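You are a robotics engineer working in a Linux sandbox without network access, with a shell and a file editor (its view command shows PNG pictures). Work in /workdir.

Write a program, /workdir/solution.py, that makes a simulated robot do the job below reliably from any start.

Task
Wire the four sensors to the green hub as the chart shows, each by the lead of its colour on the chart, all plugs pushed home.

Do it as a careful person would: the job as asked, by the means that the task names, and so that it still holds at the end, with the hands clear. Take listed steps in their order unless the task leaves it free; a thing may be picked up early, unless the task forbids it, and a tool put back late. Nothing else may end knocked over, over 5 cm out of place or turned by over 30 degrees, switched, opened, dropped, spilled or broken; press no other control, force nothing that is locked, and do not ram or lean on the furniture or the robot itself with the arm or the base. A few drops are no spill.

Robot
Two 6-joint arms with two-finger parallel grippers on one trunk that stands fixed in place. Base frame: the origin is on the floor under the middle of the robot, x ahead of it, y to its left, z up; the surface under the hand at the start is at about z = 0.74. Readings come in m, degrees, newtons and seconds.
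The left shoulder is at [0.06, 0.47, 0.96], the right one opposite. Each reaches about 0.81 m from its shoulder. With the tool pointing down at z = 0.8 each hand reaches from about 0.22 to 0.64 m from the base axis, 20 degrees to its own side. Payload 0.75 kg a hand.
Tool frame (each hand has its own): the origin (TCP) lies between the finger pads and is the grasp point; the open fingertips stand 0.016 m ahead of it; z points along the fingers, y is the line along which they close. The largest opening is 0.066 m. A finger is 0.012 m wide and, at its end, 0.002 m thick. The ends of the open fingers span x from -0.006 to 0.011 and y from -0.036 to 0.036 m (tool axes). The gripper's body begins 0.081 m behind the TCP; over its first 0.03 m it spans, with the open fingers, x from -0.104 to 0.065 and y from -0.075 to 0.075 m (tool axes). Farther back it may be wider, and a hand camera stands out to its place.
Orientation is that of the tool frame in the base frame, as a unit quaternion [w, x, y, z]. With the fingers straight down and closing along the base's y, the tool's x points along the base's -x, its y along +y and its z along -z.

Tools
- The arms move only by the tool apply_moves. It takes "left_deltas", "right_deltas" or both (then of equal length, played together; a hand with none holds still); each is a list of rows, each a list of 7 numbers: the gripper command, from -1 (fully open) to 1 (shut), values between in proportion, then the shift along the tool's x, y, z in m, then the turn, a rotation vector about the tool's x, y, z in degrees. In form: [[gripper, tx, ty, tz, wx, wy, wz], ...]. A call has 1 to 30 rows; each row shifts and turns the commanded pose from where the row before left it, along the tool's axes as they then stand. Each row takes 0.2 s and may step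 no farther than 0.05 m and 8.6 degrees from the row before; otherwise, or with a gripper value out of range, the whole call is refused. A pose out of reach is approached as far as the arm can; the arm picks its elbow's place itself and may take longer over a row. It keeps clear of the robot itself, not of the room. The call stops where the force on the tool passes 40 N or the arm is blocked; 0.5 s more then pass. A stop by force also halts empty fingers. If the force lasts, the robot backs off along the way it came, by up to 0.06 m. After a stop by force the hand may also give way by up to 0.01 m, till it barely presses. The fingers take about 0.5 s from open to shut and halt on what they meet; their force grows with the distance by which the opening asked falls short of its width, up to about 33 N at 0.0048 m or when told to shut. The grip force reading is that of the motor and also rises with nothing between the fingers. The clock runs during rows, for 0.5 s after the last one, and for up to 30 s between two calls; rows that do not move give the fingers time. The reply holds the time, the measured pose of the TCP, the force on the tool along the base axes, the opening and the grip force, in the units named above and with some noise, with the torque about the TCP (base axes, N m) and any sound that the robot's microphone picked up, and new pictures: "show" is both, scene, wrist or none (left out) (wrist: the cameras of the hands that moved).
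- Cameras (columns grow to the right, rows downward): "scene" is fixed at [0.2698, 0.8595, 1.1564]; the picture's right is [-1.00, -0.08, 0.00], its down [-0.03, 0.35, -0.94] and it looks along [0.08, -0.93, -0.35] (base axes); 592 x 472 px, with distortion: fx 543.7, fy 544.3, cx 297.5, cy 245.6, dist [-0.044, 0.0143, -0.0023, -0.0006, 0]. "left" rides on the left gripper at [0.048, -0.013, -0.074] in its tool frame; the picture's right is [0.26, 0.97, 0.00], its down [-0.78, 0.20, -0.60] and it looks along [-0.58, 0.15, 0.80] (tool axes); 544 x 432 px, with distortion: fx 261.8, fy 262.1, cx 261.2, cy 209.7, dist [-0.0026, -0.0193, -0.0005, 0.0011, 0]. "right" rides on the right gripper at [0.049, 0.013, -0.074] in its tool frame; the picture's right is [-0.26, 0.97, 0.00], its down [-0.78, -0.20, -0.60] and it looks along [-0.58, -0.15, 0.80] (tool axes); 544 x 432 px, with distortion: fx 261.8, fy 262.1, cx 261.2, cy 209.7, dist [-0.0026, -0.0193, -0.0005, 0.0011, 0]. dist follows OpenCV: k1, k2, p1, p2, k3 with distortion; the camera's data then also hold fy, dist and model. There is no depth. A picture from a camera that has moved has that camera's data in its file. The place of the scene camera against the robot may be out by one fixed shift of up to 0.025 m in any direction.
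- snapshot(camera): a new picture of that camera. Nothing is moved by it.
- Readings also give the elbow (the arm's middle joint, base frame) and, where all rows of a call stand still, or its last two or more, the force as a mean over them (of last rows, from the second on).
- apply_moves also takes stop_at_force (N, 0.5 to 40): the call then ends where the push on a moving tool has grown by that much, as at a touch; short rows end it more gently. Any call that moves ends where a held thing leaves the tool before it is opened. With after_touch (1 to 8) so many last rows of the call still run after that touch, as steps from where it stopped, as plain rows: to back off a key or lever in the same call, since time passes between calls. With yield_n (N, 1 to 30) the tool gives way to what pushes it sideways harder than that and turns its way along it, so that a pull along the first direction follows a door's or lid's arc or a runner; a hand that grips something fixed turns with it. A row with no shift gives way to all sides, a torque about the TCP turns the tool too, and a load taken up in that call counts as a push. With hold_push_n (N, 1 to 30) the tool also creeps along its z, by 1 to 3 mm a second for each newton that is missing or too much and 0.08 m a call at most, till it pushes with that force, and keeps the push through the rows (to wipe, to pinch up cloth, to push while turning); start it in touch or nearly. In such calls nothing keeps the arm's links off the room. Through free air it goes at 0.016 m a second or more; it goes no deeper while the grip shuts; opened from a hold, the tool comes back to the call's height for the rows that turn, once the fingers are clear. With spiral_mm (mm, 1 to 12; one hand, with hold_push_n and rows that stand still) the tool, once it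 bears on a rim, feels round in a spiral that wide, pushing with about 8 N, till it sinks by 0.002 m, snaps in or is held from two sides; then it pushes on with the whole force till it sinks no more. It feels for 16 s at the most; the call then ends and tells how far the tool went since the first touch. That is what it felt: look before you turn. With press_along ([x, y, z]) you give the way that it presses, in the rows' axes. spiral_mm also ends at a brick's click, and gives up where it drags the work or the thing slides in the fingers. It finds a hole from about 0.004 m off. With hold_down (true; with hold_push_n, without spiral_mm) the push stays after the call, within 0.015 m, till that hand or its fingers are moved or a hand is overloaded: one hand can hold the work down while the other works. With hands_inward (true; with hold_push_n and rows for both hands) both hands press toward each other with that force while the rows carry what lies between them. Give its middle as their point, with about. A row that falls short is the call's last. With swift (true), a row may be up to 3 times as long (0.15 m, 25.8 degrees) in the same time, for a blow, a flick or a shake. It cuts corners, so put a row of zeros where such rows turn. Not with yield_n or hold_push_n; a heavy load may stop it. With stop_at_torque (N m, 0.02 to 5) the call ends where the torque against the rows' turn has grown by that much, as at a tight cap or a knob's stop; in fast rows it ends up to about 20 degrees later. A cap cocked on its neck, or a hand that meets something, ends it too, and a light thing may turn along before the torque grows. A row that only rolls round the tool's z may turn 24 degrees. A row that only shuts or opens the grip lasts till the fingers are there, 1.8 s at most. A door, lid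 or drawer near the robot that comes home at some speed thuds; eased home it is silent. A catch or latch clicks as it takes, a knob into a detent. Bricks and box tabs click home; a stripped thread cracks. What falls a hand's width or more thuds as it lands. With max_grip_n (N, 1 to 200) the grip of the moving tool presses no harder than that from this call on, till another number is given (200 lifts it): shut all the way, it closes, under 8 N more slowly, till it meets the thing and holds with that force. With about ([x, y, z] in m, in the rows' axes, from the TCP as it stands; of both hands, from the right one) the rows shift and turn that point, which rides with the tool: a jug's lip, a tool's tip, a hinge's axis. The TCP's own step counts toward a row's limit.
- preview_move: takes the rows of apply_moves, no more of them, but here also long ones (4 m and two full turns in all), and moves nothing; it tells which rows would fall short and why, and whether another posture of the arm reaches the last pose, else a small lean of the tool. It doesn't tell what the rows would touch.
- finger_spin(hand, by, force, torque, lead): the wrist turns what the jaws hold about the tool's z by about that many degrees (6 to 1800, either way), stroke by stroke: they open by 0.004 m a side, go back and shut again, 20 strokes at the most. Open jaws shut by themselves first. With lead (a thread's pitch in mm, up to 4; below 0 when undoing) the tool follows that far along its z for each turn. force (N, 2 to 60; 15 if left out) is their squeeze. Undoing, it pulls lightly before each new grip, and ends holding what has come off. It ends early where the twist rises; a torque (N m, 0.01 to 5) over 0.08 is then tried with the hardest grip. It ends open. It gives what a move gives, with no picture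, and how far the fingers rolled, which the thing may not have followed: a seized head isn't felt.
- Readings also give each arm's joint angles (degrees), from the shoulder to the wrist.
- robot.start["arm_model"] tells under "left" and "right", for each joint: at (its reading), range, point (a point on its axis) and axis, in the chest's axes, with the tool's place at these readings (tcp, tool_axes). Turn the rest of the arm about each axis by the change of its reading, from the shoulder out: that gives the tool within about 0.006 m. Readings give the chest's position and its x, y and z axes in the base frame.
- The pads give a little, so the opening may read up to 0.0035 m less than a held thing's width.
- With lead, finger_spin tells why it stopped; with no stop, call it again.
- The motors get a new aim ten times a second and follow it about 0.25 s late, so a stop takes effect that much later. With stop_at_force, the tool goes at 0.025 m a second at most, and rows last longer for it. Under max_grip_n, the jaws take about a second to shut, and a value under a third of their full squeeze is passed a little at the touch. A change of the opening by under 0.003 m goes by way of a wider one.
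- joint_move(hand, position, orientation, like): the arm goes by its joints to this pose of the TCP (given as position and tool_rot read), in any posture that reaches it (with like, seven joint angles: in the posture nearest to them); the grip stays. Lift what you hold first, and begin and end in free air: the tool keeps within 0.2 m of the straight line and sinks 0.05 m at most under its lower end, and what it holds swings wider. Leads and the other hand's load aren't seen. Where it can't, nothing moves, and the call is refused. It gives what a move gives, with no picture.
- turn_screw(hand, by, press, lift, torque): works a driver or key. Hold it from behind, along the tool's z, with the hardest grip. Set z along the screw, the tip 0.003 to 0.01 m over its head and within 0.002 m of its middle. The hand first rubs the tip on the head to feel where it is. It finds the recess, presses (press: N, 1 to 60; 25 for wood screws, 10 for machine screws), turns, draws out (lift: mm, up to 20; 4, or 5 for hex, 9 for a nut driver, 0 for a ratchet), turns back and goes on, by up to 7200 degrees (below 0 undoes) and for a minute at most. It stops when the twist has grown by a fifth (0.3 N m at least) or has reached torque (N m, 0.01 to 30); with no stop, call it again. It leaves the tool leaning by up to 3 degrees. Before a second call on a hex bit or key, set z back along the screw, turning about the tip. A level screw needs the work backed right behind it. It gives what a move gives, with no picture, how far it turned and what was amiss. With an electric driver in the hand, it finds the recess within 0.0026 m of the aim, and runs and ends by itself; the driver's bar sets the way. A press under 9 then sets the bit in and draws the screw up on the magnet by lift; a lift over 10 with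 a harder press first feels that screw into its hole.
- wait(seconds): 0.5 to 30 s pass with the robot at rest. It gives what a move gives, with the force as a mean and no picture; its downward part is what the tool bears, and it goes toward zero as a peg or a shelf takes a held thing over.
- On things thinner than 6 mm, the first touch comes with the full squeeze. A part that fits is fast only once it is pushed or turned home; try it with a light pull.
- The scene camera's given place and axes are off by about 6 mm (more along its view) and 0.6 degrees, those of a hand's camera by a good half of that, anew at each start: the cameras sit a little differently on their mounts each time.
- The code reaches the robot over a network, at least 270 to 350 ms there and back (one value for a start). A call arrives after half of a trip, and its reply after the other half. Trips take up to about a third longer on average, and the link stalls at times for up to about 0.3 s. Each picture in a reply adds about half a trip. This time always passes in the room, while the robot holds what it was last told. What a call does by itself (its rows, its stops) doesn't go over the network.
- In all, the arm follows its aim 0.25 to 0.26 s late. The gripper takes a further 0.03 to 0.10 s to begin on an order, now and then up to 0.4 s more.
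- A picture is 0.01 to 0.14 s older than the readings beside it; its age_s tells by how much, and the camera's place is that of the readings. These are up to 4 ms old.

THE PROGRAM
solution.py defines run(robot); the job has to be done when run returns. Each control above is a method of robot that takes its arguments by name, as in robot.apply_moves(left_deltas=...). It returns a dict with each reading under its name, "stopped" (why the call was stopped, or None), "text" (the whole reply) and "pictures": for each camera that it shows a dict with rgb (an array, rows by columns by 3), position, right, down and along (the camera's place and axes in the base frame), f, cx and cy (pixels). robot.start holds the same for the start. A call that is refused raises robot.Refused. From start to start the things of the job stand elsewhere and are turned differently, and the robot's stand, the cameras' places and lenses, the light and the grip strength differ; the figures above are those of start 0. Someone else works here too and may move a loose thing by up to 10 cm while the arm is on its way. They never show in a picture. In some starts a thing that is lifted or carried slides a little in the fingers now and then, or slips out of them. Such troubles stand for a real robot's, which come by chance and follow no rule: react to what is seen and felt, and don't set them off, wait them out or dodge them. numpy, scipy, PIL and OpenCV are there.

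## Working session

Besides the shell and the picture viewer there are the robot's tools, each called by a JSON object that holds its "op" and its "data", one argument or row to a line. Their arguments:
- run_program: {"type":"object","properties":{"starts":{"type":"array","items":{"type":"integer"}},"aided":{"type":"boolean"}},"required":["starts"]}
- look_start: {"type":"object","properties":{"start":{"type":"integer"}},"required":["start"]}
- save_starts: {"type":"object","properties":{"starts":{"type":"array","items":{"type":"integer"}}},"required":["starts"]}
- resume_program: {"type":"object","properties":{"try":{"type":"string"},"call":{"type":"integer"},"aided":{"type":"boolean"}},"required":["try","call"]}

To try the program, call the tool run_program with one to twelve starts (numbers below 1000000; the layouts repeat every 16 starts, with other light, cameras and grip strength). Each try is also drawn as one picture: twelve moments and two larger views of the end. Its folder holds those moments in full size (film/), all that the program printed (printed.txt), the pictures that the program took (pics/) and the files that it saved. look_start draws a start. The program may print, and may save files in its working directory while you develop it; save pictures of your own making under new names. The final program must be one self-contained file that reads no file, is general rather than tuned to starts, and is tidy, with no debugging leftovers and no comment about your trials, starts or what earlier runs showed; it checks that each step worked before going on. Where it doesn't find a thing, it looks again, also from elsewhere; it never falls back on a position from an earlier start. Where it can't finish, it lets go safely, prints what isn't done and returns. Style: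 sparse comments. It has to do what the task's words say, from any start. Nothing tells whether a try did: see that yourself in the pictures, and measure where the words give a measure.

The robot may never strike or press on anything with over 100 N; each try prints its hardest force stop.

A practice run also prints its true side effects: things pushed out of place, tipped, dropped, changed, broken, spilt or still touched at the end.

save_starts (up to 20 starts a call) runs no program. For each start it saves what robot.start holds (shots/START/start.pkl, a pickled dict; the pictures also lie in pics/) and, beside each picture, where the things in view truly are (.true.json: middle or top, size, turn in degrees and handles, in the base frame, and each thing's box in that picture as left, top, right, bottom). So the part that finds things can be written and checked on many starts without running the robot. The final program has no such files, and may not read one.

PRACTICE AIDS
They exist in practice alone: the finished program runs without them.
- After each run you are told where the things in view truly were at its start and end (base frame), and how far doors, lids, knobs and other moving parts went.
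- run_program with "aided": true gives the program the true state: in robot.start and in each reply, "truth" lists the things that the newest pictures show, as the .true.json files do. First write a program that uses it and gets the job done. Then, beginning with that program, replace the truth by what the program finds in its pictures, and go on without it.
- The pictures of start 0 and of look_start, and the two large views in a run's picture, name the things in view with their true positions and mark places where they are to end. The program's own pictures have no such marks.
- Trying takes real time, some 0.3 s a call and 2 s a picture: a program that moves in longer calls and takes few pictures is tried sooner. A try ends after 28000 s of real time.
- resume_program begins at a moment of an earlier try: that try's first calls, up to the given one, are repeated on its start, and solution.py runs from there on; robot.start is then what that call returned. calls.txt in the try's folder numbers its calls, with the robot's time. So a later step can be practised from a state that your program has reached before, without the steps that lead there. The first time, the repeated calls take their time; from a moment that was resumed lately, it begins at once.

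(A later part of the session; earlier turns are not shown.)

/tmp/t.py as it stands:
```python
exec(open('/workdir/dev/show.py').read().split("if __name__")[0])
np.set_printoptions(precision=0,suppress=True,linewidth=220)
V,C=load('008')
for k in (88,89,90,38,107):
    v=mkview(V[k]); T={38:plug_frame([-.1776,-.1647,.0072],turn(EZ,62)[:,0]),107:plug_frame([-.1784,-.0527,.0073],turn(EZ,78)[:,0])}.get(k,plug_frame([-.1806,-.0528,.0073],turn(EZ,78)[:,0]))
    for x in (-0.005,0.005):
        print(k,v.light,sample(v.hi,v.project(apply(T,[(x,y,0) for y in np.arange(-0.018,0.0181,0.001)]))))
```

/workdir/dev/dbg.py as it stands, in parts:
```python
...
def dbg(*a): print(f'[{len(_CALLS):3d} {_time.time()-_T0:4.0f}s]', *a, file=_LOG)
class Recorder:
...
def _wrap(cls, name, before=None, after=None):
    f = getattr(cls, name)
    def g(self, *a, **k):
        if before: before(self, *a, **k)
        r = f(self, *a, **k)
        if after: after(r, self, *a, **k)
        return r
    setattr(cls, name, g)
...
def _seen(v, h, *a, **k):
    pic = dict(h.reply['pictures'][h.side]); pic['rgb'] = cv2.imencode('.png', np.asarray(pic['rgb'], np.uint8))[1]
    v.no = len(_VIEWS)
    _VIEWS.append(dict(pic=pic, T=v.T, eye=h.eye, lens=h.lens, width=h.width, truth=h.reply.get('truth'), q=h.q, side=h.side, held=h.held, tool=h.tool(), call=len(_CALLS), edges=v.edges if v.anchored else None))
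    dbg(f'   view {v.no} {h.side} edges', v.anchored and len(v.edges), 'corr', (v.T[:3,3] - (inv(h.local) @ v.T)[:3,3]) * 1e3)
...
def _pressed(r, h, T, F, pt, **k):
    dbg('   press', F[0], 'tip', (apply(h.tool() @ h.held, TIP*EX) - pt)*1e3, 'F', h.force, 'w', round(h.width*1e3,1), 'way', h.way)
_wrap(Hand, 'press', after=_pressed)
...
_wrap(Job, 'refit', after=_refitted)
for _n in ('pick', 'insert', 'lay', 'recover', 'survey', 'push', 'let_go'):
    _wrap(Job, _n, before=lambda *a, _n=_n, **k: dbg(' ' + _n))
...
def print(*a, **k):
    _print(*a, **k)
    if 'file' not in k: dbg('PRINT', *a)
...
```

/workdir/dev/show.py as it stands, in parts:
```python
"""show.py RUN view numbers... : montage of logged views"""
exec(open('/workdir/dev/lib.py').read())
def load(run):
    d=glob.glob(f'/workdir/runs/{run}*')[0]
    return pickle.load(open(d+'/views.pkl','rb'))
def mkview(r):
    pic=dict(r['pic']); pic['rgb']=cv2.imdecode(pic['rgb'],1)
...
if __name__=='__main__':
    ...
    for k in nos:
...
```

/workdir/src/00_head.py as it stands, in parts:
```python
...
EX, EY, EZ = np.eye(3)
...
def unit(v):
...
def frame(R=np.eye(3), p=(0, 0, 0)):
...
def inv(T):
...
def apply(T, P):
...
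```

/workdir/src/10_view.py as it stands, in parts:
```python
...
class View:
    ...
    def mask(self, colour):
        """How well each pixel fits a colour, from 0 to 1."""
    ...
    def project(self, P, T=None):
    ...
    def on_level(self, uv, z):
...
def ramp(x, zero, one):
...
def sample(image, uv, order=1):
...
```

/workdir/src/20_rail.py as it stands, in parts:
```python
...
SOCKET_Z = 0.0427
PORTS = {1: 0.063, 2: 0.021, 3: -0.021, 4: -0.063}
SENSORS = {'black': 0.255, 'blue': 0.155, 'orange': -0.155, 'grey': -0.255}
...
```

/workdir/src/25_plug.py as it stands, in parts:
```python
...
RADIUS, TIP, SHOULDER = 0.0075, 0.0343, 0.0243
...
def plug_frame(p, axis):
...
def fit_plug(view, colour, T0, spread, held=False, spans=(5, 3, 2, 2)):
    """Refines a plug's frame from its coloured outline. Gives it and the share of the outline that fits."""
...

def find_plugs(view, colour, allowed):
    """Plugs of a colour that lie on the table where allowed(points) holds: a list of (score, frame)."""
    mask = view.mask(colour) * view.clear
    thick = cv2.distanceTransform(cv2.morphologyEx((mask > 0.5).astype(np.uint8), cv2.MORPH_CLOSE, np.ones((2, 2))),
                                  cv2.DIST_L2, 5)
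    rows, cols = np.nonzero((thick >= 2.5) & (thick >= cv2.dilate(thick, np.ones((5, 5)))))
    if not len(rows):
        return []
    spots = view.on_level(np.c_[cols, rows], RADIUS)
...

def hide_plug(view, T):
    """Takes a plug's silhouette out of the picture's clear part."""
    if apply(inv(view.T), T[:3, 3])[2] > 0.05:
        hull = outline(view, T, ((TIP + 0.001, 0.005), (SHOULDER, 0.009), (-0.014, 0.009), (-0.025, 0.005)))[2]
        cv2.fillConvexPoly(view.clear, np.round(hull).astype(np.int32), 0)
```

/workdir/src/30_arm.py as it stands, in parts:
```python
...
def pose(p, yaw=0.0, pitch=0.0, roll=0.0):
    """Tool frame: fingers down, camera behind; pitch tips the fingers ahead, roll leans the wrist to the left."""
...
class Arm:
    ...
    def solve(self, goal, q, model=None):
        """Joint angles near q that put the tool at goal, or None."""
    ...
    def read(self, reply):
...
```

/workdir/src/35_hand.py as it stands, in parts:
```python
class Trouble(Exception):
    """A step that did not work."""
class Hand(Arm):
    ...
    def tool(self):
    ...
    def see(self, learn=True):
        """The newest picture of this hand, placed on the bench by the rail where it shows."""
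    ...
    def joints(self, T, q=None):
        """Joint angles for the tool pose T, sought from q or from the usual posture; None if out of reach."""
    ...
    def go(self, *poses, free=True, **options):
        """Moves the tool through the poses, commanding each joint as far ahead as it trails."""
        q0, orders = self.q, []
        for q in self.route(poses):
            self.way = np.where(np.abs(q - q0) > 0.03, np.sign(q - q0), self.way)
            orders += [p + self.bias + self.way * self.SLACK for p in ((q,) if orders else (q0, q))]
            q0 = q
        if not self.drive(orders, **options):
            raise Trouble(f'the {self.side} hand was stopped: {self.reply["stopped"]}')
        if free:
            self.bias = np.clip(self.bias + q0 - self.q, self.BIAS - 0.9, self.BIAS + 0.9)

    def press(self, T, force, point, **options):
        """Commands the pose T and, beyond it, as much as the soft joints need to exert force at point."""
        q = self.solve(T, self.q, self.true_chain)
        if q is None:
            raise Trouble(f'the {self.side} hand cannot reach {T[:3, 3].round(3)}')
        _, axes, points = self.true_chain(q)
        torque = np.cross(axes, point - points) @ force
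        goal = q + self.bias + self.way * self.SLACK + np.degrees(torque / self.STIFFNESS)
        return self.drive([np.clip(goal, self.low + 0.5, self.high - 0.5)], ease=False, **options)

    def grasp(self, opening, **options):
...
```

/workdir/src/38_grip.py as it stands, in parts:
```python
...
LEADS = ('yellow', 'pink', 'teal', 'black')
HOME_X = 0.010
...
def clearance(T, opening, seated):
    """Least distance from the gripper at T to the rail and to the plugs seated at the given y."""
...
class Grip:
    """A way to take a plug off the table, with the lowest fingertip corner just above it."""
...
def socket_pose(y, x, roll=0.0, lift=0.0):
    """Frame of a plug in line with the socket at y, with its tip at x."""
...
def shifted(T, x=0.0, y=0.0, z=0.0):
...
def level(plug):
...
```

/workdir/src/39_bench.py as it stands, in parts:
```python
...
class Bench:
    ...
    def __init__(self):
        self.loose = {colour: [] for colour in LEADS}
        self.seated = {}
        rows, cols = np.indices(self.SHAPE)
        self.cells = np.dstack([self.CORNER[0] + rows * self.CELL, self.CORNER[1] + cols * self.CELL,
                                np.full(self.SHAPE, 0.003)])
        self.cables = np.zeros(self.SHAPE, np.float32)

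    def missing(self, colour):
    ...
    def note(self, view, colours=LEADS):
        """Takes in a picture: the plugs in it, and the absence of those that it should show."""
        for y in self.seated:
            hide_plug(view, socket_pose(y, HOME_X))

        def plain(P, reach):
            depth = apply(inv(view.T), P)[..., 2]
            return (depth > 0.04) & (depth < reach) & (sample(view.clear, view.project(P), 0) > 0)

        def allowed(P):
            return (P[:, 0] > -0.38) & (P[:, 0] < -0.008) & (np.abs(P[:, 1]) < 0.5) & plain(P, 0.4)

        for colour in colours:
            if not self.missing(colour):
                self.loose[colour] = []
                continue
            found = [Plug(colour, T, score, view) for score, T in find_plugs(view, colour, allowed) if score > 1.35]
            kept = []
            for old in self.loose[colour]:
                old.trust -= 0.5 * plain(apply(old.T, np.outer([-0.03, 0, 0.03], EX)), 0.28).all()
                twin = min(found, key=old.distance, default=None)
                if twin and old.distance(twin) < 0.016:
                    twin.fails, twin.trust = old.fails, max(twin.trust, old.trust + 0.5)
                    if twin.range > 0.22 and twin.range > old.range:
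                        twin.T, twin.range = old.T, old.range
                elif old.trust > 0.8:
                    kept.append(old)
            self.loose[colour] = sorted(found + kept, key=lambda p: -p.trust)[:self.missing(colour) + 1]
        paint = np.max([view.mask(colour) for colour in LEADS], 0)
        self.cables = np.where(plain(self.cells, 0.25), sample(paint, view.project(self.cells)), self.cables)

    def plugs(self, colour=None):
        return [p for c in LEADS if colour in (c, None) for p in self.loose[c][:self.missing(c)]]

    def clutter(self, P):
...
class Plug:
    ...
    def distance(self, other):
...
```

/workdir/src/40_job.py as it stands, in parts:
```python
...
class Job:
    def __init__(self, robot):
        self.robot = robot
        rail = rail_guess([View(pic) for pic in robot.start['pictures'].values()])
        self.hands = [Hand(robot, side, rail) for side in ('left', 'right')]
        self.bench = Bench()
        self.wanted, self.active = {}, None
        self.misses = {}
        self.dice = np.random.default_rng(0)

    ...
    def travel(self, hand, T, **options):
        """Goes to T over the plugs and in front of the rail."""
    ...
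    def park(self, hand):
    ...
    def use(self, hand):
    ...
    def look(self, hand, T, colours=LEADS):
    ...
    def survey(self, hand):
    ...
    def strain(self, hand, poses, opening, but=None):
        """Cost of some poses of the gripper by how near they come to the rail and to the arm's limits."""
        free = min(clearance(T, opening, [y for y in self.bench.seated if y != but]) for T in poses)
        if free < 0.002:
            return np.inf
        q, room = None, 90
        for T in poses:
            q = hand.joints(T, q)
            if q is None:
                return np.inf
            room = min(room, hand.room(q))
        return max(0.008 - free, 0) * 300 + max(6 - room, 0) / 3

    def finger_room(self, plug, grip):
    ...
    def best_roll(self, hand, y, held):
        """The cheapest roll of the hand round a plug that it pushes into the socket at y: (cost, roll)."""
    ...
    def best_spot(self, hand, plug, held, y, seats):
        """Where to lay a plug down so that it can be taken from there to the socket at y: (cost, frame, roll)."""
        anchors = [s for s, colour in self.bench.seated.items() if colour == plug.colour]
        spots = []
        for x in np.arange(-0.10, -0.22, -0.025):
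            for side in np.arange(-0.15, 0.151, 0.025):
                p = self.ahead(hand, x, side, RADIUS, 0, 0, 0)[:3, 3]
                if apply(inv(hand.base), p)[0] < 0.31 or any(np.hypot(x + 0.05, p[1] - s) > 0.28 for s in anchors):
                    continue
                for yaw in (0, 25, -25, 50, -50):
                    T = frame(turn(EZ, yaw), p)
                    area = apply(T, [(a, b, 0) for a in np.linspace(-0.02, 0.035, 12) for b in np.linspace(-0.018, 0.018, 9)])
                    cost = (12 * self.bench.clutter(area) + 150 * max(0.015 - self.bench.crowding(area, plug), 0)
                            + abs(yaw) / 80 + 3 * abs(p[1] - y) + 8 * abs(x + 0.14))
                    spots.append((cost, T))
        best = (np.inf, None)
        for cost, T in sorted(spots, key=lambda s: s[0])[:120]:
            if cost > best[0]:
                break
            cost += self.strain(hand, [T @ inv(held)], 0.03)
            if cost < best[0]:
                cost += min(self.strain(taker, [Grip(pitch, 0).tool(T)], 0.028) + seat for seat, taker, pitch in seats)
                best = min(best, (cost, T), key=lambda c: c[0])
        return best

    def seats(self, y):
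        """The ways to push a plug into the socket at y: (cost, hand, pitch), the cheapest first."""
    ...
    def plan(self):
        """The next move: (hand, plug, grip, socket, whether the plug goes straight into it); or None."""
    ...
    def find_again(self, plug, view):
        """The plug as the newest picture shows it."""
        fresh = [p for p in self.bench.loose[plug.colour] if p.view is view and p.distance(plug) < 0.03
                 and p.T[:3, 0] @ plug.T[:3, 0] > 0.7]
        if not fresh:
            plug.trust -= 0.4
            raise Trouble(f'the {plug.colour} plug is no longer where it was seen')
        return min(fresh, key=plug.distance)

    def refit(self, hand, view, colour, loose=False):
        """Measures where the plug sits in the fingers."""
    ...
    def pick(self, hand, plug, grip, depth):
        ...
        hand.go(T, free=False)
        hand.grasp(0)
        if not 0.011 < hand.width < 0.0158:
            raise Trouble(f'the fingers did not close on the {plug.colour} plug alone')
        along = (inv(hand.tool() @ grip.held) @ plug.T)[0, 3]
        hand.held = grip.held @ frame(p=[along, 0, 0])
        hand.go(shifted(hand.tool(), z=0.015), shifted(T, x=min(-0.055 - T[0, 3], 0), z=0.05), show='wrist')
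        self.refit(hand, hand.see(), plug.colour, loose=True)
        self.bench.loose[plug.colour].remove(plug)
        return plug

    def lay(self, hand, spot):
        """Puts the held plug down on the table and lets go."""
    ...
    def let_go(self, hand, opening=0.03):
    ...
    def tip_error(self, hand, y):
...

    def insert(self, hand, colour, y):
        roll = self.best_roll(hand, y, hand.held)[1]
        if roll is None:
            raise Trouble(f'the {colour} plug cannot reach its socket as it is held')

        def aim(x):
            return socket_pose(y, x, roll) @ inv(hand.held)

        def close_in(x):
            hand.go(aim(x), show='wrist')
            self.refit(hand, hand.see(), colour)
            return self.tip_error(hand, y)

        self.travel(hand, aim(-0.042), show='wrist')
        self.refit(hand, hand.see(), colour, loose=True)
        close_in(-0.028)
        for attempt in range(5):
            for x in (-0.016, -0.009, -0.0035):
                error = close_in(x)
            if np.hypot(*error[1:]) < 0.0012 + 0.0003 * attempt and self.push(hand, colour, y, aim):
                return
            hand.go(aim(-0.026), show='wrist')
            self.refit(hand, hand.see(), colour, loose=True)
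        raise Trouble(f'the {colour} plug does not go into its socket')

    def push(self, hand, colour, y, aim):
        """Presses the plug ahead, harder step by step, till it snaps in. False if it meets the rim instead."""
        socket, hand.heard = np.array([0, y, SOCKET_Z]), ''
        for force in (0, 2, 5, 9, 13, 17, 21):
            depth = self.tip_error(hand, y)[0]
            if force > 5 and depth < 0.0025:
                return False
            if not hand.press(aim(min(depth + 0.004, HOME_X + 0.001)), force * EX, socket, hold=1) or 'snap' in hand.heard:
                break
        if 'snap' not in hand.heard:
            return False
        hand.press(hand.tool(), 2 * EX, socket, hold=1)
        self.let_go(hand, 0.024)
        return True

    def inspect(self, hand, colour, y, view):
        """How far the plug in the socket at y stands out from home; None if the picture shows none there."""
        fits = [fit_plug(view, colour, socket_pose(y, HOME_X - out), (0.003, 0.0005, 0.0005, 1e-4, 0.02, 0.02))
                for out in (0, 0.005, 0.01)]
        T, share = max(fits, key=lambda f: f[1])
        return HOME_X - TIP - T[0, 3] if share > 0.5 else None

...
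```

```bash
cd /workdir && python3 - <<'EOF'
p='src/25_plug.py'; s=open(p).read()
a=s.index('def find_plugs'); b=s.index('def hide_plug')
s=s[:a]+'''def plug_seeds(view, colour, allowed):
    """Table places where a patch of the colour is about as thick as a plug."""
    patches = (view.mask(colour) * view.clear > 0.5).astype(np.uint8)
    contours, tree = cv2.findContours(patches, cv2.RETR_CCOMP, cv2.CHAIN_APPROX_SIMPLE)
    for contour, links in zip(contours, tree[0] if contours else ()):
        if links[3] >= 0 and min(cv2.minAreaRect(contour)[1]) < 16:
            cv2.drawContours(patches, [contour], 0, 1, -1)
    thick = cv2.distanceTransform(patches, cv2.DIST_L2, 5)
    rows, cols = np.nonzero((thick >= 2.5) & (thick >= cv2.dilate(thick, np.ones((5, 5)))))
    if not len(rows):
        return []
    spots = view.on_level(np.c_[cols, rows], RADIUS)
    size = thick[rows, cols] * apply(inv(view.T), spots)[:, 2] / view.K[0, 0]
    keep = (size > 0.0036) & (size < 0.017) & allowed(spots)
    seeds = []
    for p in spots[keep][np.argsort(np.abs(size[keep] - RADIUS))]:
        if all(np.linalg.norm(p - s) > 0.007 for s in seeds):
            seeds.append(p)
    return seeds[:40]


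# Probes round a plug: x, y, weight, and which way the body's near or far end hides them.
PROBES = np.array([(x, y, 1.0 if y else 0.5, 0) for x in (-0.01, -0.004, 0.004, 0.01) for y in (-0.0055, 0, 0.0055)]
                  + [(x, 0, 1.2, -1) for x in (-0.016, -0.02, -0.026)]
                  + [(0.018, y, -1.5, 1) for y in (-0.004, 0, 0.004)] + [(0.025, 0, -1.5, 1)]
                  + [(x, y, -0.6, 0) for x in (-0.008, 0, 0.008) for y in (-0.0105, 0.0105)]
                  + [(-0.021, y, -0.8, -1) for y in (-0.007, 0.007)])


def find_plugs(view, colour, allowed):
    """Plugs of a colour that lie on the table where allowed(points) holds: a list of (score, frame)."""
    smooth = view.mask(colour)
    if colour == 'black':
        smooth = ramp(view.hi / np.clip(view.light, 100, 150), 0.62, 0.34) * ramp(view.hi - view.lo, 26, 16)
    smooth = cv2.GaussianBlur(smooth * view.clear, (0, 0), 0.8)
    yaws = np.radians(np.arange(0, 360, 10))
    axis = np.c_[np.cos(yaws), np.sin(yaws), 0 * yaws][:, None]
    along, across = (g.reshape(-1, 1) for g in np.meshgrid(np.arange(-9, 10, 3) / 1000, np.arange(-4.5, 5, 1.5) / 1000))
    shifts = along * axis + across * np.cross(EZ, axis)
    x, y, weight, end = PROBES.T
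    found = []
    for seed in plug_seeds(view, colour, allowed):
        sight = unit(seed - view.T[:3, 3])
        lean = np.minimum(np.abs(axis @ sight), 0.9)
        probes = (x + end * RADIUS * lean / np.sqrt(1 - lean ** 2))[..., None] * axis + y[:, None] * unit(np.cross(axis, sight))
        uv = view.project(seed + shifts[:, :, None] + probes[:, None])
        scores = sample(smooth, uv, 0) @ weight / weight[weight > 0].sum()
        i, k = np.unravel_index(scores.argmax(), scores.shape)
        if scores[i, k] < 0.4:
            continue
        T, share = fit_plug(view, colour, plug_frame(seed + shifts[i, k], axis[i, 0]), (0.004, 0.004, 0.001, 1e-4, 0.03, 0.2))
        metal = apply(T, [(x, y, z) for x in (0.017, 0.021) for y, z in ((-0.004, 0.005), (0, 0.006), (0.004, 0.005))])
        if share > 0.35 and sample(view.clear * (1 - smooth), view.project(metal), 0).mean() > 0.4:
            found.append((scores[i, k] + share, T))
    plugs = []
    for score, T in sorted(found, key=lambda f: -f[0]):
        if all(np.linalg.norm(T[:3, 3] - U[:3, 3]) > 0.0125 for _, U in plugs):
            plugs.append((score, T))
    return plugs


'''+s[b:]
open(p,'w').write(s)

p='src/39_bench.py'; s=open(p).read()
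s=s.replace('''                old.trust -= 0.5 * plain(apply(old.T, np.outer([-0.03, 0, 0.03], EX)), 0.28).all()
                twin = min(found, key=old.distance, default=None)
                if twin and old.distance(twin) < 0.016:
                    twin.fails, twin.trust = old.fails, max(twin.trust, old.trust + 0.5)
                    if twin.range > 0.22 and twin.range > old.range:
                        twin.T, twin.range = old.T, old.range
                elif old.trust > 0.8:
                    kept.append(old)
''','''                twin = min(found, key=old.distance, default=None)
                if twin and old.distance(twin) < 0.016:
                    twin.fails = old.fails
                    if old.trust > twin.trust and twin.range > 0.22:
                        twin.T, twin.trust = old.T, old.trust
                    continue
                old.trust -= 0.45 * plain(apply(old.T, np.outer([-0.03, 0, 0.03], EX)), 0.28).all()
                if old.trust > 0.7:
                    kept.append(old)
''')
s=s.replace('''        paint = np.max([view.mask(colour) for colour in LEADS], 0)
''','''        dark = ramp(view.hi / np.clip(view.light, 100, 150), 0.42, 0.34)
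        paint = np.max([view.mask(colour) * (dark if colour == 'black' else 1) for colour in LEADS], 0)
''')
s=s.replace('''    def plugs(self, colour=None):
        return [p for c in LEADS if colour in (c, None) for p in self.loose[c][:self.missing(c)]]
''','''    def plugs(self):
        return [p for colour in LEADS for p in self.loose[colour][:self.missing(colour)]]

    def forget(self, plug):
        """Drops a plug from memory, and doubts the place of the other end of its lead."""
        self.loose[plug.colour] = [p for p in self.loose[plug.colour] if p is not plug]
        for p in self.loose[plug.colour]:
            p.trust = min(p.trust, 1.1) if p.view is not self.view else p.trust
''')
s=s.replace('''        for y in self.seated:
            hide_plug''','''        self.view = view
        for y in self.seated:
            hide_plug''')
s=s.replace('''        self.seated = {}
''','''        self.seated, self.view = {}, None
''')
open(p,'w').write(s)

p='src/35_hand.py'; s=open(p).read()
s=s.replace('''            self.bias = np.clip(self.bias + q0 - self.q, self.BIAS - 0.9, self.BIAS + 0.9)
''','''            gain = 1.0 if len(orders) > 5 else 0.6
            self.bias = np.clip(self.bias + gain * (q0 - self.q), self.BIAS - 1.2, self.BIAS + 1.2)
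''')
s=s.replace('''    def press(self, T, force, point, **options):''','''    def brace(self, T):
        """Takes up each joint's slack for a slow move toward T."""
        q = self.solve(T, self.q, self.true_chain)
        if q is not None:
            self.way = np.where(np.abs(q - self.q) > 0.2, np.sign(q - self.q), self.way)

    def press(self, T, force, point, **options):''')
open(p,'w').write(s)

p='src/40_job.py'; s=open(p).read()
s=s.replace('''        q, room = None, 90
        for T in poses:
            q = hand.joints(T, q)
            if q is None:
                return np.inf
            room = min(room, hand.room(q))
        return max(0.008 - free, 0) * 300 + max(6 - room, 0) / 3
''','''        q, room, elbow = None, 90, 90
        for T in poses:
            q = hand.joints(T, q)
            if q is None:
                return np.inf
            room, elbow = min(room, hand.room(q)), min(elbow, q[2])
        return max(0.008 - free, 0) * 300 + max(6 - room, 0) / 3 + (but is not None) * max(65 - elbow, 0) / 6
''')
s=s.replace('''            plug.trust -= 0.4
''','''            self.bench.forget(plug)
''')
s=s.replace('''        self.bench.loose[plug.colour].remove(plug)
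        return plug
''','''        self.bench.view = None
        self.bench.forget(plug)
        return plug
''')
a=s.index('    def insert(self'); b=s.index('    def inspect(self')
s=s[:a]+'''    def insert(self, hand, colour, y):
        roll = self.best_roll(hand, y, hand.held)[1]
        if roll is None:
            raise Trouble(f'the {colour} plug cannot reach its socket as it is held')

        def aim(x):
            return socket_pose(y, x, roll) @ inv(hand.held)

        self.travel(hand, aim(-0.044), show='wrist')
        for attempt in range(3):
            self.refit(hand, hand.see(), colour, loose=True)
            hand.go(aim(-0.033))
            hand.go(aim(-0.024), show='wrist')
            self.refit(hand, hand.see(), colour)
            if clearance(aim(HOME_X), hand.width, self.bench.seated) < 0.001:
                raise Trouble(f'the {colour} plug has slid too far in the fingers')
            if self.push(hand, colour, y, aim(-0.024), (-0.021, -0.018, -0.015, -0.012, -0.009, -0.0065, -0.004, -0.002)):
                return
            hand.go(aim(-0.044), show='wrist')
        raise Trouble(f'the {colour} plug does not go into its socket')

    def push(self, hand, colour, y, T, stations=()):
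        """Steers the pin to the socket and presses harder step by step till it snaps in. False if it doesn't."""
        socket, trim = np.array([0, y, SOCKET_Z]), np.zeros(3)

        def advance(x, force, **options):
            p = socket + x * EX + trim - T[:3, :3] @ apply(hand.held, TIP * EX)
            return hand.press(frame(T[:3, :3], p), force * EX, socket, **options)

        hand.brace(shifted(hand.tool(), x=0.02))
        for x in stations:
            looking = x in (-0.015, -0.004)
            if not advance(x, 0, hold=int(looking), show='wrist' if looking else 'none'):
                return False
            if looking:
                self.refit(hand, hand.see(), colour)
            error = self.tip_error(hand, y) - x * EX
            trim -= 0.5 * error
        if stations and np.hypot(*error[1:]) > 0.002:
            return False
        force, hand.heard = 1.0, ''
        while 'snap' not in hand.heard:
            depth = self.tip_error(hand, y)[0]
            if force > 24 or (force > 8 and depth < 0.0025):
                return False
            if not advance(min(depth + 0.004, HOME_X + 0.001), force, hold=0) and 'snap' not in hand.heard:
                return False
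            force += np.clip((37 - np.linalg.norm(hand.force)) / 2.5, 1, 3.5)
        hand.press(hand.tool(), 2 * EX, socket, hold=0)
        self.let_go(hand, 0.024)
        return True

'''+s[b:]
a=s.index('    def inspect(self')
s=s[:a]+'''    def inspect(self, y, view):
        """How far the plug in the socket at y stands out from home; None if the picture shows none there."""
        fits = [fit_plug(view, self.wanted[y], socket_pose(y, HOME_X - out), (0.003, 0.0005, 0.0005, 1e-4, 0.02, 0.02))
                for out in (0, 0.005, 0.01)]
        T, share = max(fits, key=lambda f: f[1])
        return HOME_X - TIP - T[0, 3] if share > 0.45 else None

    def check(self, y):
        """Looks at the plug in the socket at y, from up to three places, and pushes it home if it stands out."""
        hand = self.seats(y)[0][1] if self.active is None or self.active.joints(self.viewpoint(y)) is None else self.active
        self.use(hand)
        hand.opening = 0.05
        for aside in (0, 0.025, -0.025):
            self.travel(hand, shifted(self.viewpoint(y), y=aside), show='wrist')
            view = hand.see()
            out = self.inspect(y, view) if view.anchored else None
            self.bench.note(view)
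            if out is not None:
                break
        if out is None:
            del self.bench.seated[y]
            raise Trouble(f'the {self.wanted[y]} plug is not in its socket')
        if out > 0.002:
            self.reseat(y, out)
        else:
            self.checked.add(y)

    def viewpoint(self, y):
        return pose([-0.075, y, 0.09], 0, 18)

    def reseat(self, y, out):
        _, hand, pitch = self.seats(y)[0]
        held = Grip(pitch, 0).held
        T = socket_pose(y, HOME_X - out, self.best_roll(hand, y, held)[1]) @ inv(held)
        self.use(hand)
        hand.opening = 0.03
        self.travel(hand, T @ frame(p=[0, 0, -0.035]), show='wrist')
        hand.see()
        hand.go(T @ frame(p=[0, 0, -0.018]))
        hand.go(T @ frame(p=[0, 0, -0.008]))
        hand.go(T, free=False)
        hand.grasp(0)
        hand.held = inv(hand.tool()) @ T @ held
        if not self.push(hand, self.wanted[y], y, hand.tool()):
            self.let_go(hand, 0.024)

    def recover(self, hand):
        """Gets the hand empty and clear of the bench."""
        if hand.held is not None and hand.width > 0.008:
            T = hand.tool()
            if apply(T @ hand.held, TIP * EX)[0] > -0.01 and T[2, 3] > 0.035:
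                hand.go(shifted(T, x=-0.03), free=False)
            p = np.minimum(T[:3, 3], [-0.11, 1, RADIUS])
            self.lay(hand, level(frame((T @ hand.held)[:3, :3], p)))
        elif hand.tool()[2, 3] < 0.06:
            self.let_go(hand)
        hand.held = None
        hand.opening = 0.05
        self.look(hand, shifted(hand.tool(), z=max(0.09 - hand.tool()[2, 3], 0)))

    def work(self, hand, plug, grip, y, direct):
        colour = plug.colour
        plug = self.pick(hand, plug, grip, 0.0035 if direct else 0.0023)
        if direct:
            key = (y, hand.side, grip.pitch)
            self.misses[key] = self.misses.get(key, 0) + 1
            self.insert(hand, colour, y)
            self.bench.seated[y] = colour
            self.check(y)
        else:
            spot = self.best_spot(hand, plug, hand.held, y, self.seats(y))[1]
            if spot is None:
                raise Trouble(f'there is no free place for the {colour} plug')
            self.lay(hand, spot)
            hand.opening = 0.05
            self.look(hand, shifted(hand.tool(), z=0.04))

    def run(self):
        for hand in self.hands:
            self.survey(hand)
        self.wanted = {SENSORS['black']: 'pink', PORTS[2]: 'pink', SENSORS['blue']: 'teal', PORTS[4]: 'teal',
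                       SENSORS['orange']: 'yellow', PORTS[1]: 'yellow', SENSORS['grey']: 'black', PORTS[3]: 'black'}
        searches = 0
        for _ in range(45):
            try:
                if len(self.bench.seated) == 8:
                    unchecked = set(self.wanted) - self.checked
                    if not unchecked:
                        break
                    self.check(max(unchecked, key=lambda y: y * self.active.sign))
                elif move := self.plan():
                    self.checked = set()
                    self.work(*move)
                elif (searches := searches + 1) > 4:
                    break
                else:
                    self.survey(self.hands[searches % 2])
            except Trouble as trouble:
                print(trouble)
                self.recover(self.active)
        for hand in self.hands:
            self.park(hand)


def run(robot):
    Job(robot).run()
'''
s=s.replace('''        self.misses = {}
''','''        self.misses, self.checked = {}, set()
''')
s=s.replace("any(np.hypot(x + 0.05, p[1] - s) > 0.28 for s in anchors)","any(np.hypot(x + 0.05, p[1] - s) > 0.3 for s in anchors)")
open(p,'w').write(s)

p='dev/dbg.py'; s=open(p).read()
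s=s.replace("dbg('   press', F[0], 'tip', (apply(h.tool() @ h.held, TIP*EX) - pt)*1e3, 'F', h.force, 'w', round(h.width*1e3,1), 'way', h.way)","dbg('   press', round(F[0],1), 'tip', (apply(h.tool() @ h.held, TIP*EX) - pt)*1e3, 'F', h.force)")
s=s.replace("for _n in ('pick',","_wrap(Job, 'inspect', after=lambda r, j, y, v: dbg('   INSPECT', y, r and round(r*1e3,1)))\nfor _n in ('reseat', 'pick',")
s=s.replace("tool=h.tool(), call","base=h.base, tool=h.tool(), call")
open(p,'w').write(s)
EOF
python3 /tmp/t.py >/dev/null; cat > /tmp/t2.py <<'EOF'
exec(open('/workdir/dev/show.py').read().split("if __name__")[0])
np.set_printoptions(precision=1,suppress=True,linewidth=190)
V,C=load('008')
for k in (0,2,3,4,7,8,9,88,89,90,38,40,107):
    v=mkview(V[k]); t0=time.time()
    print(k,[(c[0],round(float(s),2),(T[:2,3]*1e3).round().tolist()) for c in LEADS for s,T in find_plugs(v,c,lambda P:(P[:,0]<-.01)&(P[:,0]>-.38)&(abs(P[:,1])<.5))],round(time.time()-t0,1))
EOF
python3 /tmp/t2.py; dev/build.sh dev/dbg.py
```

```text
0 [('y', 2.0, [-93.0, 36.0]), ('y', 1.16, [-93.0, 50.0]), ('t', 1.78, [-68.0, -75.0])] 0.1
2 [('y', 1.88, [-93.0, 38.0]), ('y', 1.78, [-140.0, 26.0]), ('y', 1.0, [-182.0, 211.0]), ('p', 1.49, [-177.0, 132.0]), ('p', 1.47, [-222.0, 120.0]), ('t', 1.76, [-106.0, -104.0]), ('t', 1.11, [-67.0, -74.0])] 0.2
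3 [('y', 2.0, [-92.0, 34.0]), ('y', 1.99, [-139.0, 23.0]), ('t', 1.5, [-103.0, -108.0]), ('t', 1.45, [-68.0, -77.0])] 0.1
4 [('y', 1.96, [-139.0, 22.0]), ('y', 1.96, [-92.0, 33.0]), ('y', 0.94, [-164.0, 103.0]), ('p', 1.94, [-176.0, 132.0]), ('p', 0.98, [-219.0, 103.0]), ('b', 1.26, [-181.0, -169.0]), ('b', 1.21, [-221.0, -142.0])] 0.3
7 [('t', 2.0, [-107.0, -102.0]), ('t', 1.91, [-69.0, -73.0]), ('b', 1.86, [-177.0, -166.0])] 0.1
8 [('y', 1.56, [-94.0, 40.0]), ('y', 1.47, [-140.0, 28.0]), ('t', 1.99, [-108.0, -101.0]), ('t', 1.99, [-70.0, -71.0]), ('t', 1.29, [-97.0, -110.0]), ('t', 1.22, [-57.0, -81.0])] 0.3
9 [('p', 0.84, [-182.0, 137.0]), ('t', 1.94, [-109.0, -102.0]), ('t', 1.94, [-71.0, -72.0]), ('b', 1.81, [-220.0, -147.0]), ('b', 1.81, [-178.0, -169.0]), ('b', 1.06, [-276.0, -398.0])] 0.4
88 [('p', 1.32, [-170.0, 128.0]), ('b', 1.72, [-181.0, -54.0])] 0.2
89 [('p', 1.47, [-168.0, 131.0]), ('b', 1.85, [-181.0, -53.0]), ('b', 1.09, [-187.0, -68.0])] 0.1
90 [('p', 1.11, [-169.0, 121.0]), ('p', 1.1, [-169.0, 137.0]), ('b', 1.84, [-181.0, -53.0])] 0.2
38 [('t', 1.7, [-70.0, -71.0]), ('t', 1.69, [-108.0, -101.0]), ('b', 1.97, [-178.0, -165.0])] 0.2
40 [('b', 1.22, [-33.0, -256.0])] 0.1
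107 [('p', 1.13, [-169.0, 124.0]), ('p', 1.06, [-170.0, 137.0]), ('b', 1.92, [-178.0, -53.0]), ('b', 1.2, [-185.0, -68.0])] 0.1
```

{"op": "run_program", "data": {
  "starts": [3,11,15],
  "aided": true
}}

```text
start 3: the program crashed; ended at 592 s after 254 calls; force stops 2, the hardest at 40 N; side effects: none; picture: runs/010_start3/film.png
truly, at the start (base frame, m): pink lead middle [0.296, 0.275, 0.743]; pink plug middle [0.268, 0.141, 0.748], turned 178.0 degrees; pink plug middle [0.317, 0.14, 0.748], turned 1.0 degrees; teal lead middle [0.361, -0.243, 0.743]; teal plug middle [0.34, -0.108, 0.748], turned 178.0 degrees; teal plug middle [0.388, -0.109, 0.748], turned 0.0 degrees; yellow lead middle [0.382, 0.14, 0.746]; yellow plug middle [0.325, 0.028, 0.748], turned -25.0 degrees; yellow plug middle [0.366, 0.002, 0.748], turned -29.0 degrees; black lead middle [0.28, -0.153, 0.743]; black plug middle [0.215, -0.033, 0.748], turned -162.0 degrees; black plug middle [0.261, -0.018, 0.748], turned -163.0 degrees; wiring chart middle [0.693, -0.045, 0.873], turned -81.0 degrees
truly, at the end (base frame, m): pink lead middle [0.285, 0.077, 0.761]; pink plug middle [0.404, -0.039, 0.782], turned 94.0 degrees; pink plug middle [0.404, 0.195, 0.782], turned -89.0 degrees; teal lead middle [0.283, -0.014, 0.762]; teal plug middle [0.404, 0.095, 0.782], turned 89.0 degrees; teal plug middle [0.404, -0.123, 0.783], turned 102.0 degrees; yellow lead middle [0.318, -0.112, 0.769]; yellow plug middle [0.404, -0.215, 0.782], turned 87.0 degrees; yellow plug middle [0.404, 0.002, 0.783], turned 85.0 degrees; black lead middle [0.234, -0.251, 0.753]; black plug middle [0.205, -0.06, 0.748], turned 7.0 degrees; black plug middle [0.404, -0.315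, 0.782], turned -95.0 degrees; address label middle [0.472, 0.49, 0.815], turned -90.0 degrees; label feeder middle [0.52, 0.49, 0.777], turned -90.0 degrees; brown mailer right inner wall middle [0.359, 0.591, 0.741], turned to -0.0 degrees (shut 90.0, open 0.0); brown mailer right outer wall middle [0.359, 0.66, 0.741], turned to -0.0 degrees (shut 90.0, open 0.0)
truly, parts that move: sliding gripper head slides from 0 (shut) to 149 (open) mm: 0 at the start, 0 to 0 on the way, 0 at the end; brown mailer right inner wall turns from 90 (shut) to 0 (open) degrees: -0 at the start, -0 to -0 on the way, -0 at the end; brown mailer right wall top turns from 90 (shut) to 0 (open) degrees: -0 at the start, -0 to -0 on the way, -0 at the end; brown mailer right outer wall turns from 90 (shut) to 0 (open) degrees: -0 at the start, -0 to -0 on the way, -0 at the end
raceback (most recent call last):
  File "solution.py", line 1233, in run
    self.work(*move)
    ~~~~~~~~~^^^^^^^
  File "solution.py", line 1203, in work
    plug = self.pick(hand, plug, grip, 0.0035 if direct else 0.0023)
  File "solution.py", line 1267, in g
    r = f(self, *a, **k)
  File "solution.py", line 1042, in pick
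    plug = self.find_again(plug, self.look(hand, shifted(grip.tool(level(plug.T)), z=0.065)))
                                 ~~~~~~~~~^^^^^^^^^^^^^^^^^^^^^^^^^^^^^^^^^^^^^^^^^^^^^^^^^^
  File "solution.py", line 891, in look
    self.travel(hand, T, show='wrist')
    ~~~~~~~~~~~^^^^^^^^^^^^^^^^^^^^^^^
  File "solution.py", line 880, in travel
    hand.go(*ends[0], *ends[1][::-1], T, **options)
    ~~~~~~~^^^^^^^^^^^^^^^^^^^^^^^^^^^^^^^^^^^^^^^^
  File "solution.py", line 1267, in g
    r = f(self, *a, **k)
  File "solution.py", line 686, in go
    raise Trouble(f'the {self.side} hand was stopped: {self.reply["stopped"]}')
<run_path>.Trouble: the right hand was stopped: None

During handling of the above exception, another exception occurred:

Traceback (most recent call last):
  File "solution.py", line 1303, in run
    try: _run(Recorder(robot))
         ~~~~^^^^^^^^^^^^^^^^^
  File "solution.py", line 1246, in run
    Job(robot).run()
    ~~~~~~~~~~~~~~^^
  File "solution.py", line 1240, in run
    self.recover(self.active)
    ~~~~~~~~~~~~^^^^^^^^^^^^^
  File "solution.py", line 1267, in g
    r = f(self, *a, **k)
  File "solution.py", line 1199, in recover
    self.look(hand, shifted(hand.tool(), z=max(0.09 - hand.tool()[2, 3], 0)))
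    ~~~~~~~~~^^^^^^^^^^^^^^^^^^^^^^^^^^^^^^^^^^^^^^^^^^^^^^^^^^^^^^^^^^^^^^^^
  File "solution.py", line 891, in look
    self.travel(hand, T, show='wrist')
    ~~~~~~~~~~~^^^^^^^^^^^^^^^^^^^^^^^
  File "solution.py", line 880, in travel
    hand.go(*ends[0], *ends[1][::-1], T, **options)
    ~~~~~~~^^^^^^^^^^^^^^^^^^^^^^^^^^^^^^^^^^^^^^^^
  File "solution.py", line 1267, in g
    r = f(self, *a, **k)
  File "solution.py", line 686, in go
    raise Trouble(f'the {self.side} hand was stopped: {self.reply["stopped"]}')
<run_path>.Trouble: the right hand was stopped: stopped in row 3 (right hand): the arm was blocked (arm near the robot's body); the commanded pose is now the measured one

start 11: the program ran to its end; ended at 633 s after 243 calls; force stops 0; side effects: none; picture: runs/010_start11/film.png
truly, at the start (base frame, m): pink lead middle [0.375, 0.071, 0.744]; pink plug middle [0.295, -0.042, 0.748], turned 155.0 degrees; pink plug middle [0.34, -0.059, 0.747], turned 159.0 degrees; teal lead middle [0.403, -0.377, 0.743]; teal plug middle [0.404, -0.24, 0.748], turned 169.0 degrees; teal plug middle [0.451, -0.249, 0.748], turned -6.0 degrees; yellow lead middle [0.449, 0.144, 0.745]; yellow plug middle [0.438, 0.011, 0.747], turned 4.0 degrees; yellow plug middle [0.478, 0.01, 0.747], turned 4.0 degrees; black lead middle [0.413, -0.268, 0.744]; black plug middle [0.407, -0.156, 0.748], turned -156.0 degrees; black plug middle [0.451, -0.136, 0.748], turned -159.0 degrees; wiring chart middle [0.767, -0.177, 0.873], turned -103.0 degrees; sliding gripper head middle [0.555, -0.668, 0.828], slid to 0.0 (shut 0.0, open 0.149)
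truly, at the end (base frame, m): pink lead middle [0.406, 0.026, 0.771]; pink plug middle [0.504, 0.145, 0.782], turned -84.0 degrees; pink plug middle [0.504, -0.089, 0.782], turned 86.0 degrees; teal lead middle [0.373, -0.216, 0.751]; teal plug middle [0.485, -0.195, 0.747], turned -93.0 degrees; teal plug middle [0.504, -0.173, 0.782], turned 149.0 degrees; yellow lead middle [0.401, -0.157, 0.763]; yellow plug middle [0.503, -0.048, 0.782], turned 92.0 degrees; yellow plug middle [0.504, -0.265, 0.783], turned 83.0 degrees; black lead middle [0.414, -0.242, 0.764]; black plug middle [0.504, -0.365, 0.782], turned -111.0 degrees; black plug middle [0.504, -0.131, 0.782], turned -102.0 degrees; trial cell middle [0.399, -0.654, 0.756], turned -90.0 degrees; label feeder middle [0.62, 0.44, 0.777], turned -90.0 degrees; trial cell middle [0.399, -0.696, 0.756], turned -90.0 degrees; sliding gripper head middle [0.555, -0.668, 0.828], slid to 0.0 (shut 0.0, open 0.149)
truly, parts that move: sliding gripper head slides from 0 (shut) to 149 (open) mm: 0 at the start, 0 to 0 on the way, 0 at the end; brown mailer right inner wall turns from 90 (shut) to 0 (open) degrees: -0 at the start, -0 to -0 on the way, -0 at the end; brown mailer right front ear turns from 90 (shut) to 0 (open) degrees: -0 at the start, -0 to -0 on the way, -0 at the end; brown mailer right outer wall turns from 90 (shut) to 0 (open) degrees: -0 at the start, -0 to -0 on the way, -0 at the end; brown mailer front wall turns from 90 (shut) to 0 (open) degrees: 0 at the start, 0 to 0 on the way, 0 at the end; brown mailer right back ear turns from 90 (shut) to 0 (open) degrees: 0 at the start, 0 to 0 on the way, 0 at the end; brown mailer right wall top turns from 90 (shut) to 0 (open) degrees: -0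 at the start, -0 to -0 on the way, -0 at the end
the black plug is no longer where it was seen
the teal plug cannot reach its socket as it is held
the pink plug is no longer where it was seen

start 15: the program ran to its end; ended at 820 s after 304 calls; force stops 0; side effects: none; picture: runs/010_start15/film.png
truly, at the start (base frame, m): pink lead middle [0.346, 0.176, 0.745]; pink plug middle [0.308, 0.045, 0.748], turned 167.0 degrees; pink plug middle [0.331, 0.046, 0.747], turned 164.0 degrees; teal lead middle [0.474, -0.175, 0.743]; teal plug middle [0.408, -0.062, 0.748], turned -149.0 degrees; teal plug middle [0.449, -0.038, 0.748], turned 31.0 degrees; yellow lead middle [0.377, 0.181, 0.744]; yellow plug middle [0.443, 0.061, 0.748], turned -141.0 degrees; yellow plug middle [0.455, 0.076, 0.748], turned 25.0 degrees; black lead middle [0.279, -0.218, 0.743]; black plug middle [0.298, -0.083, 0.748], turned -18.0 degrees; black plug middle [0.344, -0.097, 0.748], turned -15.0 degrees; sliding gripper head middle [0.555, -0.568, 0.828], slid to 0.0 (shut 0.0, open 0.149); trial cell middle [0.399, -0.554, 0.756], turned -90.0 degrees; wiring chart middle [0.791, -0.072, 0.873], turned -92.0 degrees
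truly, at the end (base frame, m): pink lead middle [0.387, 0.12, 0.759]; pink plug middle [0.502, 0.011, 0.78], turned 133.0 degrees; pink plug middle [0.504, 0.245, 0.782], turned -93.0 degrees; teal lead middle [0.444, 0.007, 0.756]; teal plug middle [0.504, 0.144, 0.782], turned 91.0 degrees; teal plug middle [0.468, 0.013, 0.748], turned 146.0 degrees; yellow lead middle [0.383, -0.052, 0.762]; yellow plug middle [0.504, -0.165, 0.782], turned -91.0 degrees; yellow plug middle [0.504, 0.053, 0.781], turned -111.0 degrees; black lead middle [0.385, -0.149, 0.761]; black plug middle [0.504, -0.032, 0.783], turned 95.0 degrees; black plug middle [0.504, -0.265, 0.782], turned -101.0 degrees; trial cell middle [0.399, -0.554, 0.756], turned -90.0 degrees; trial cell middle [0.399, -0.596, 0.756], turned -90.0 degrees; sliding gripper head middle [0.555, -0.568, 0.828], slid to 0.0 (shut 0.0, open 0.149); round lot divider middle [0.399, -0.638, 0.756], turned -90.0 degrees
truly, parts that move: sliding gripper head slides from 0 (shut) to 149 (open) mm: 0 at the start, 0 to 0 on the way, 0 at the end; brown mailer right inner wall turns from 90 (shut) to 0 (open) degrees: -0 at the start, -0 to -0 on the way, -0 at the end; brown mailer right front ear turns from 90 (shut) to 0 (open) degrees: -0 at the start, -0 to -0 on the way, -0 at the end
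the yellow plug has slid too far in the fingers
the black plug is no longer where it was seen
the teal plug is not in its socket
the fingers did not close on the teal plug alone
the teal plug cannot be gripped where it lies now
```

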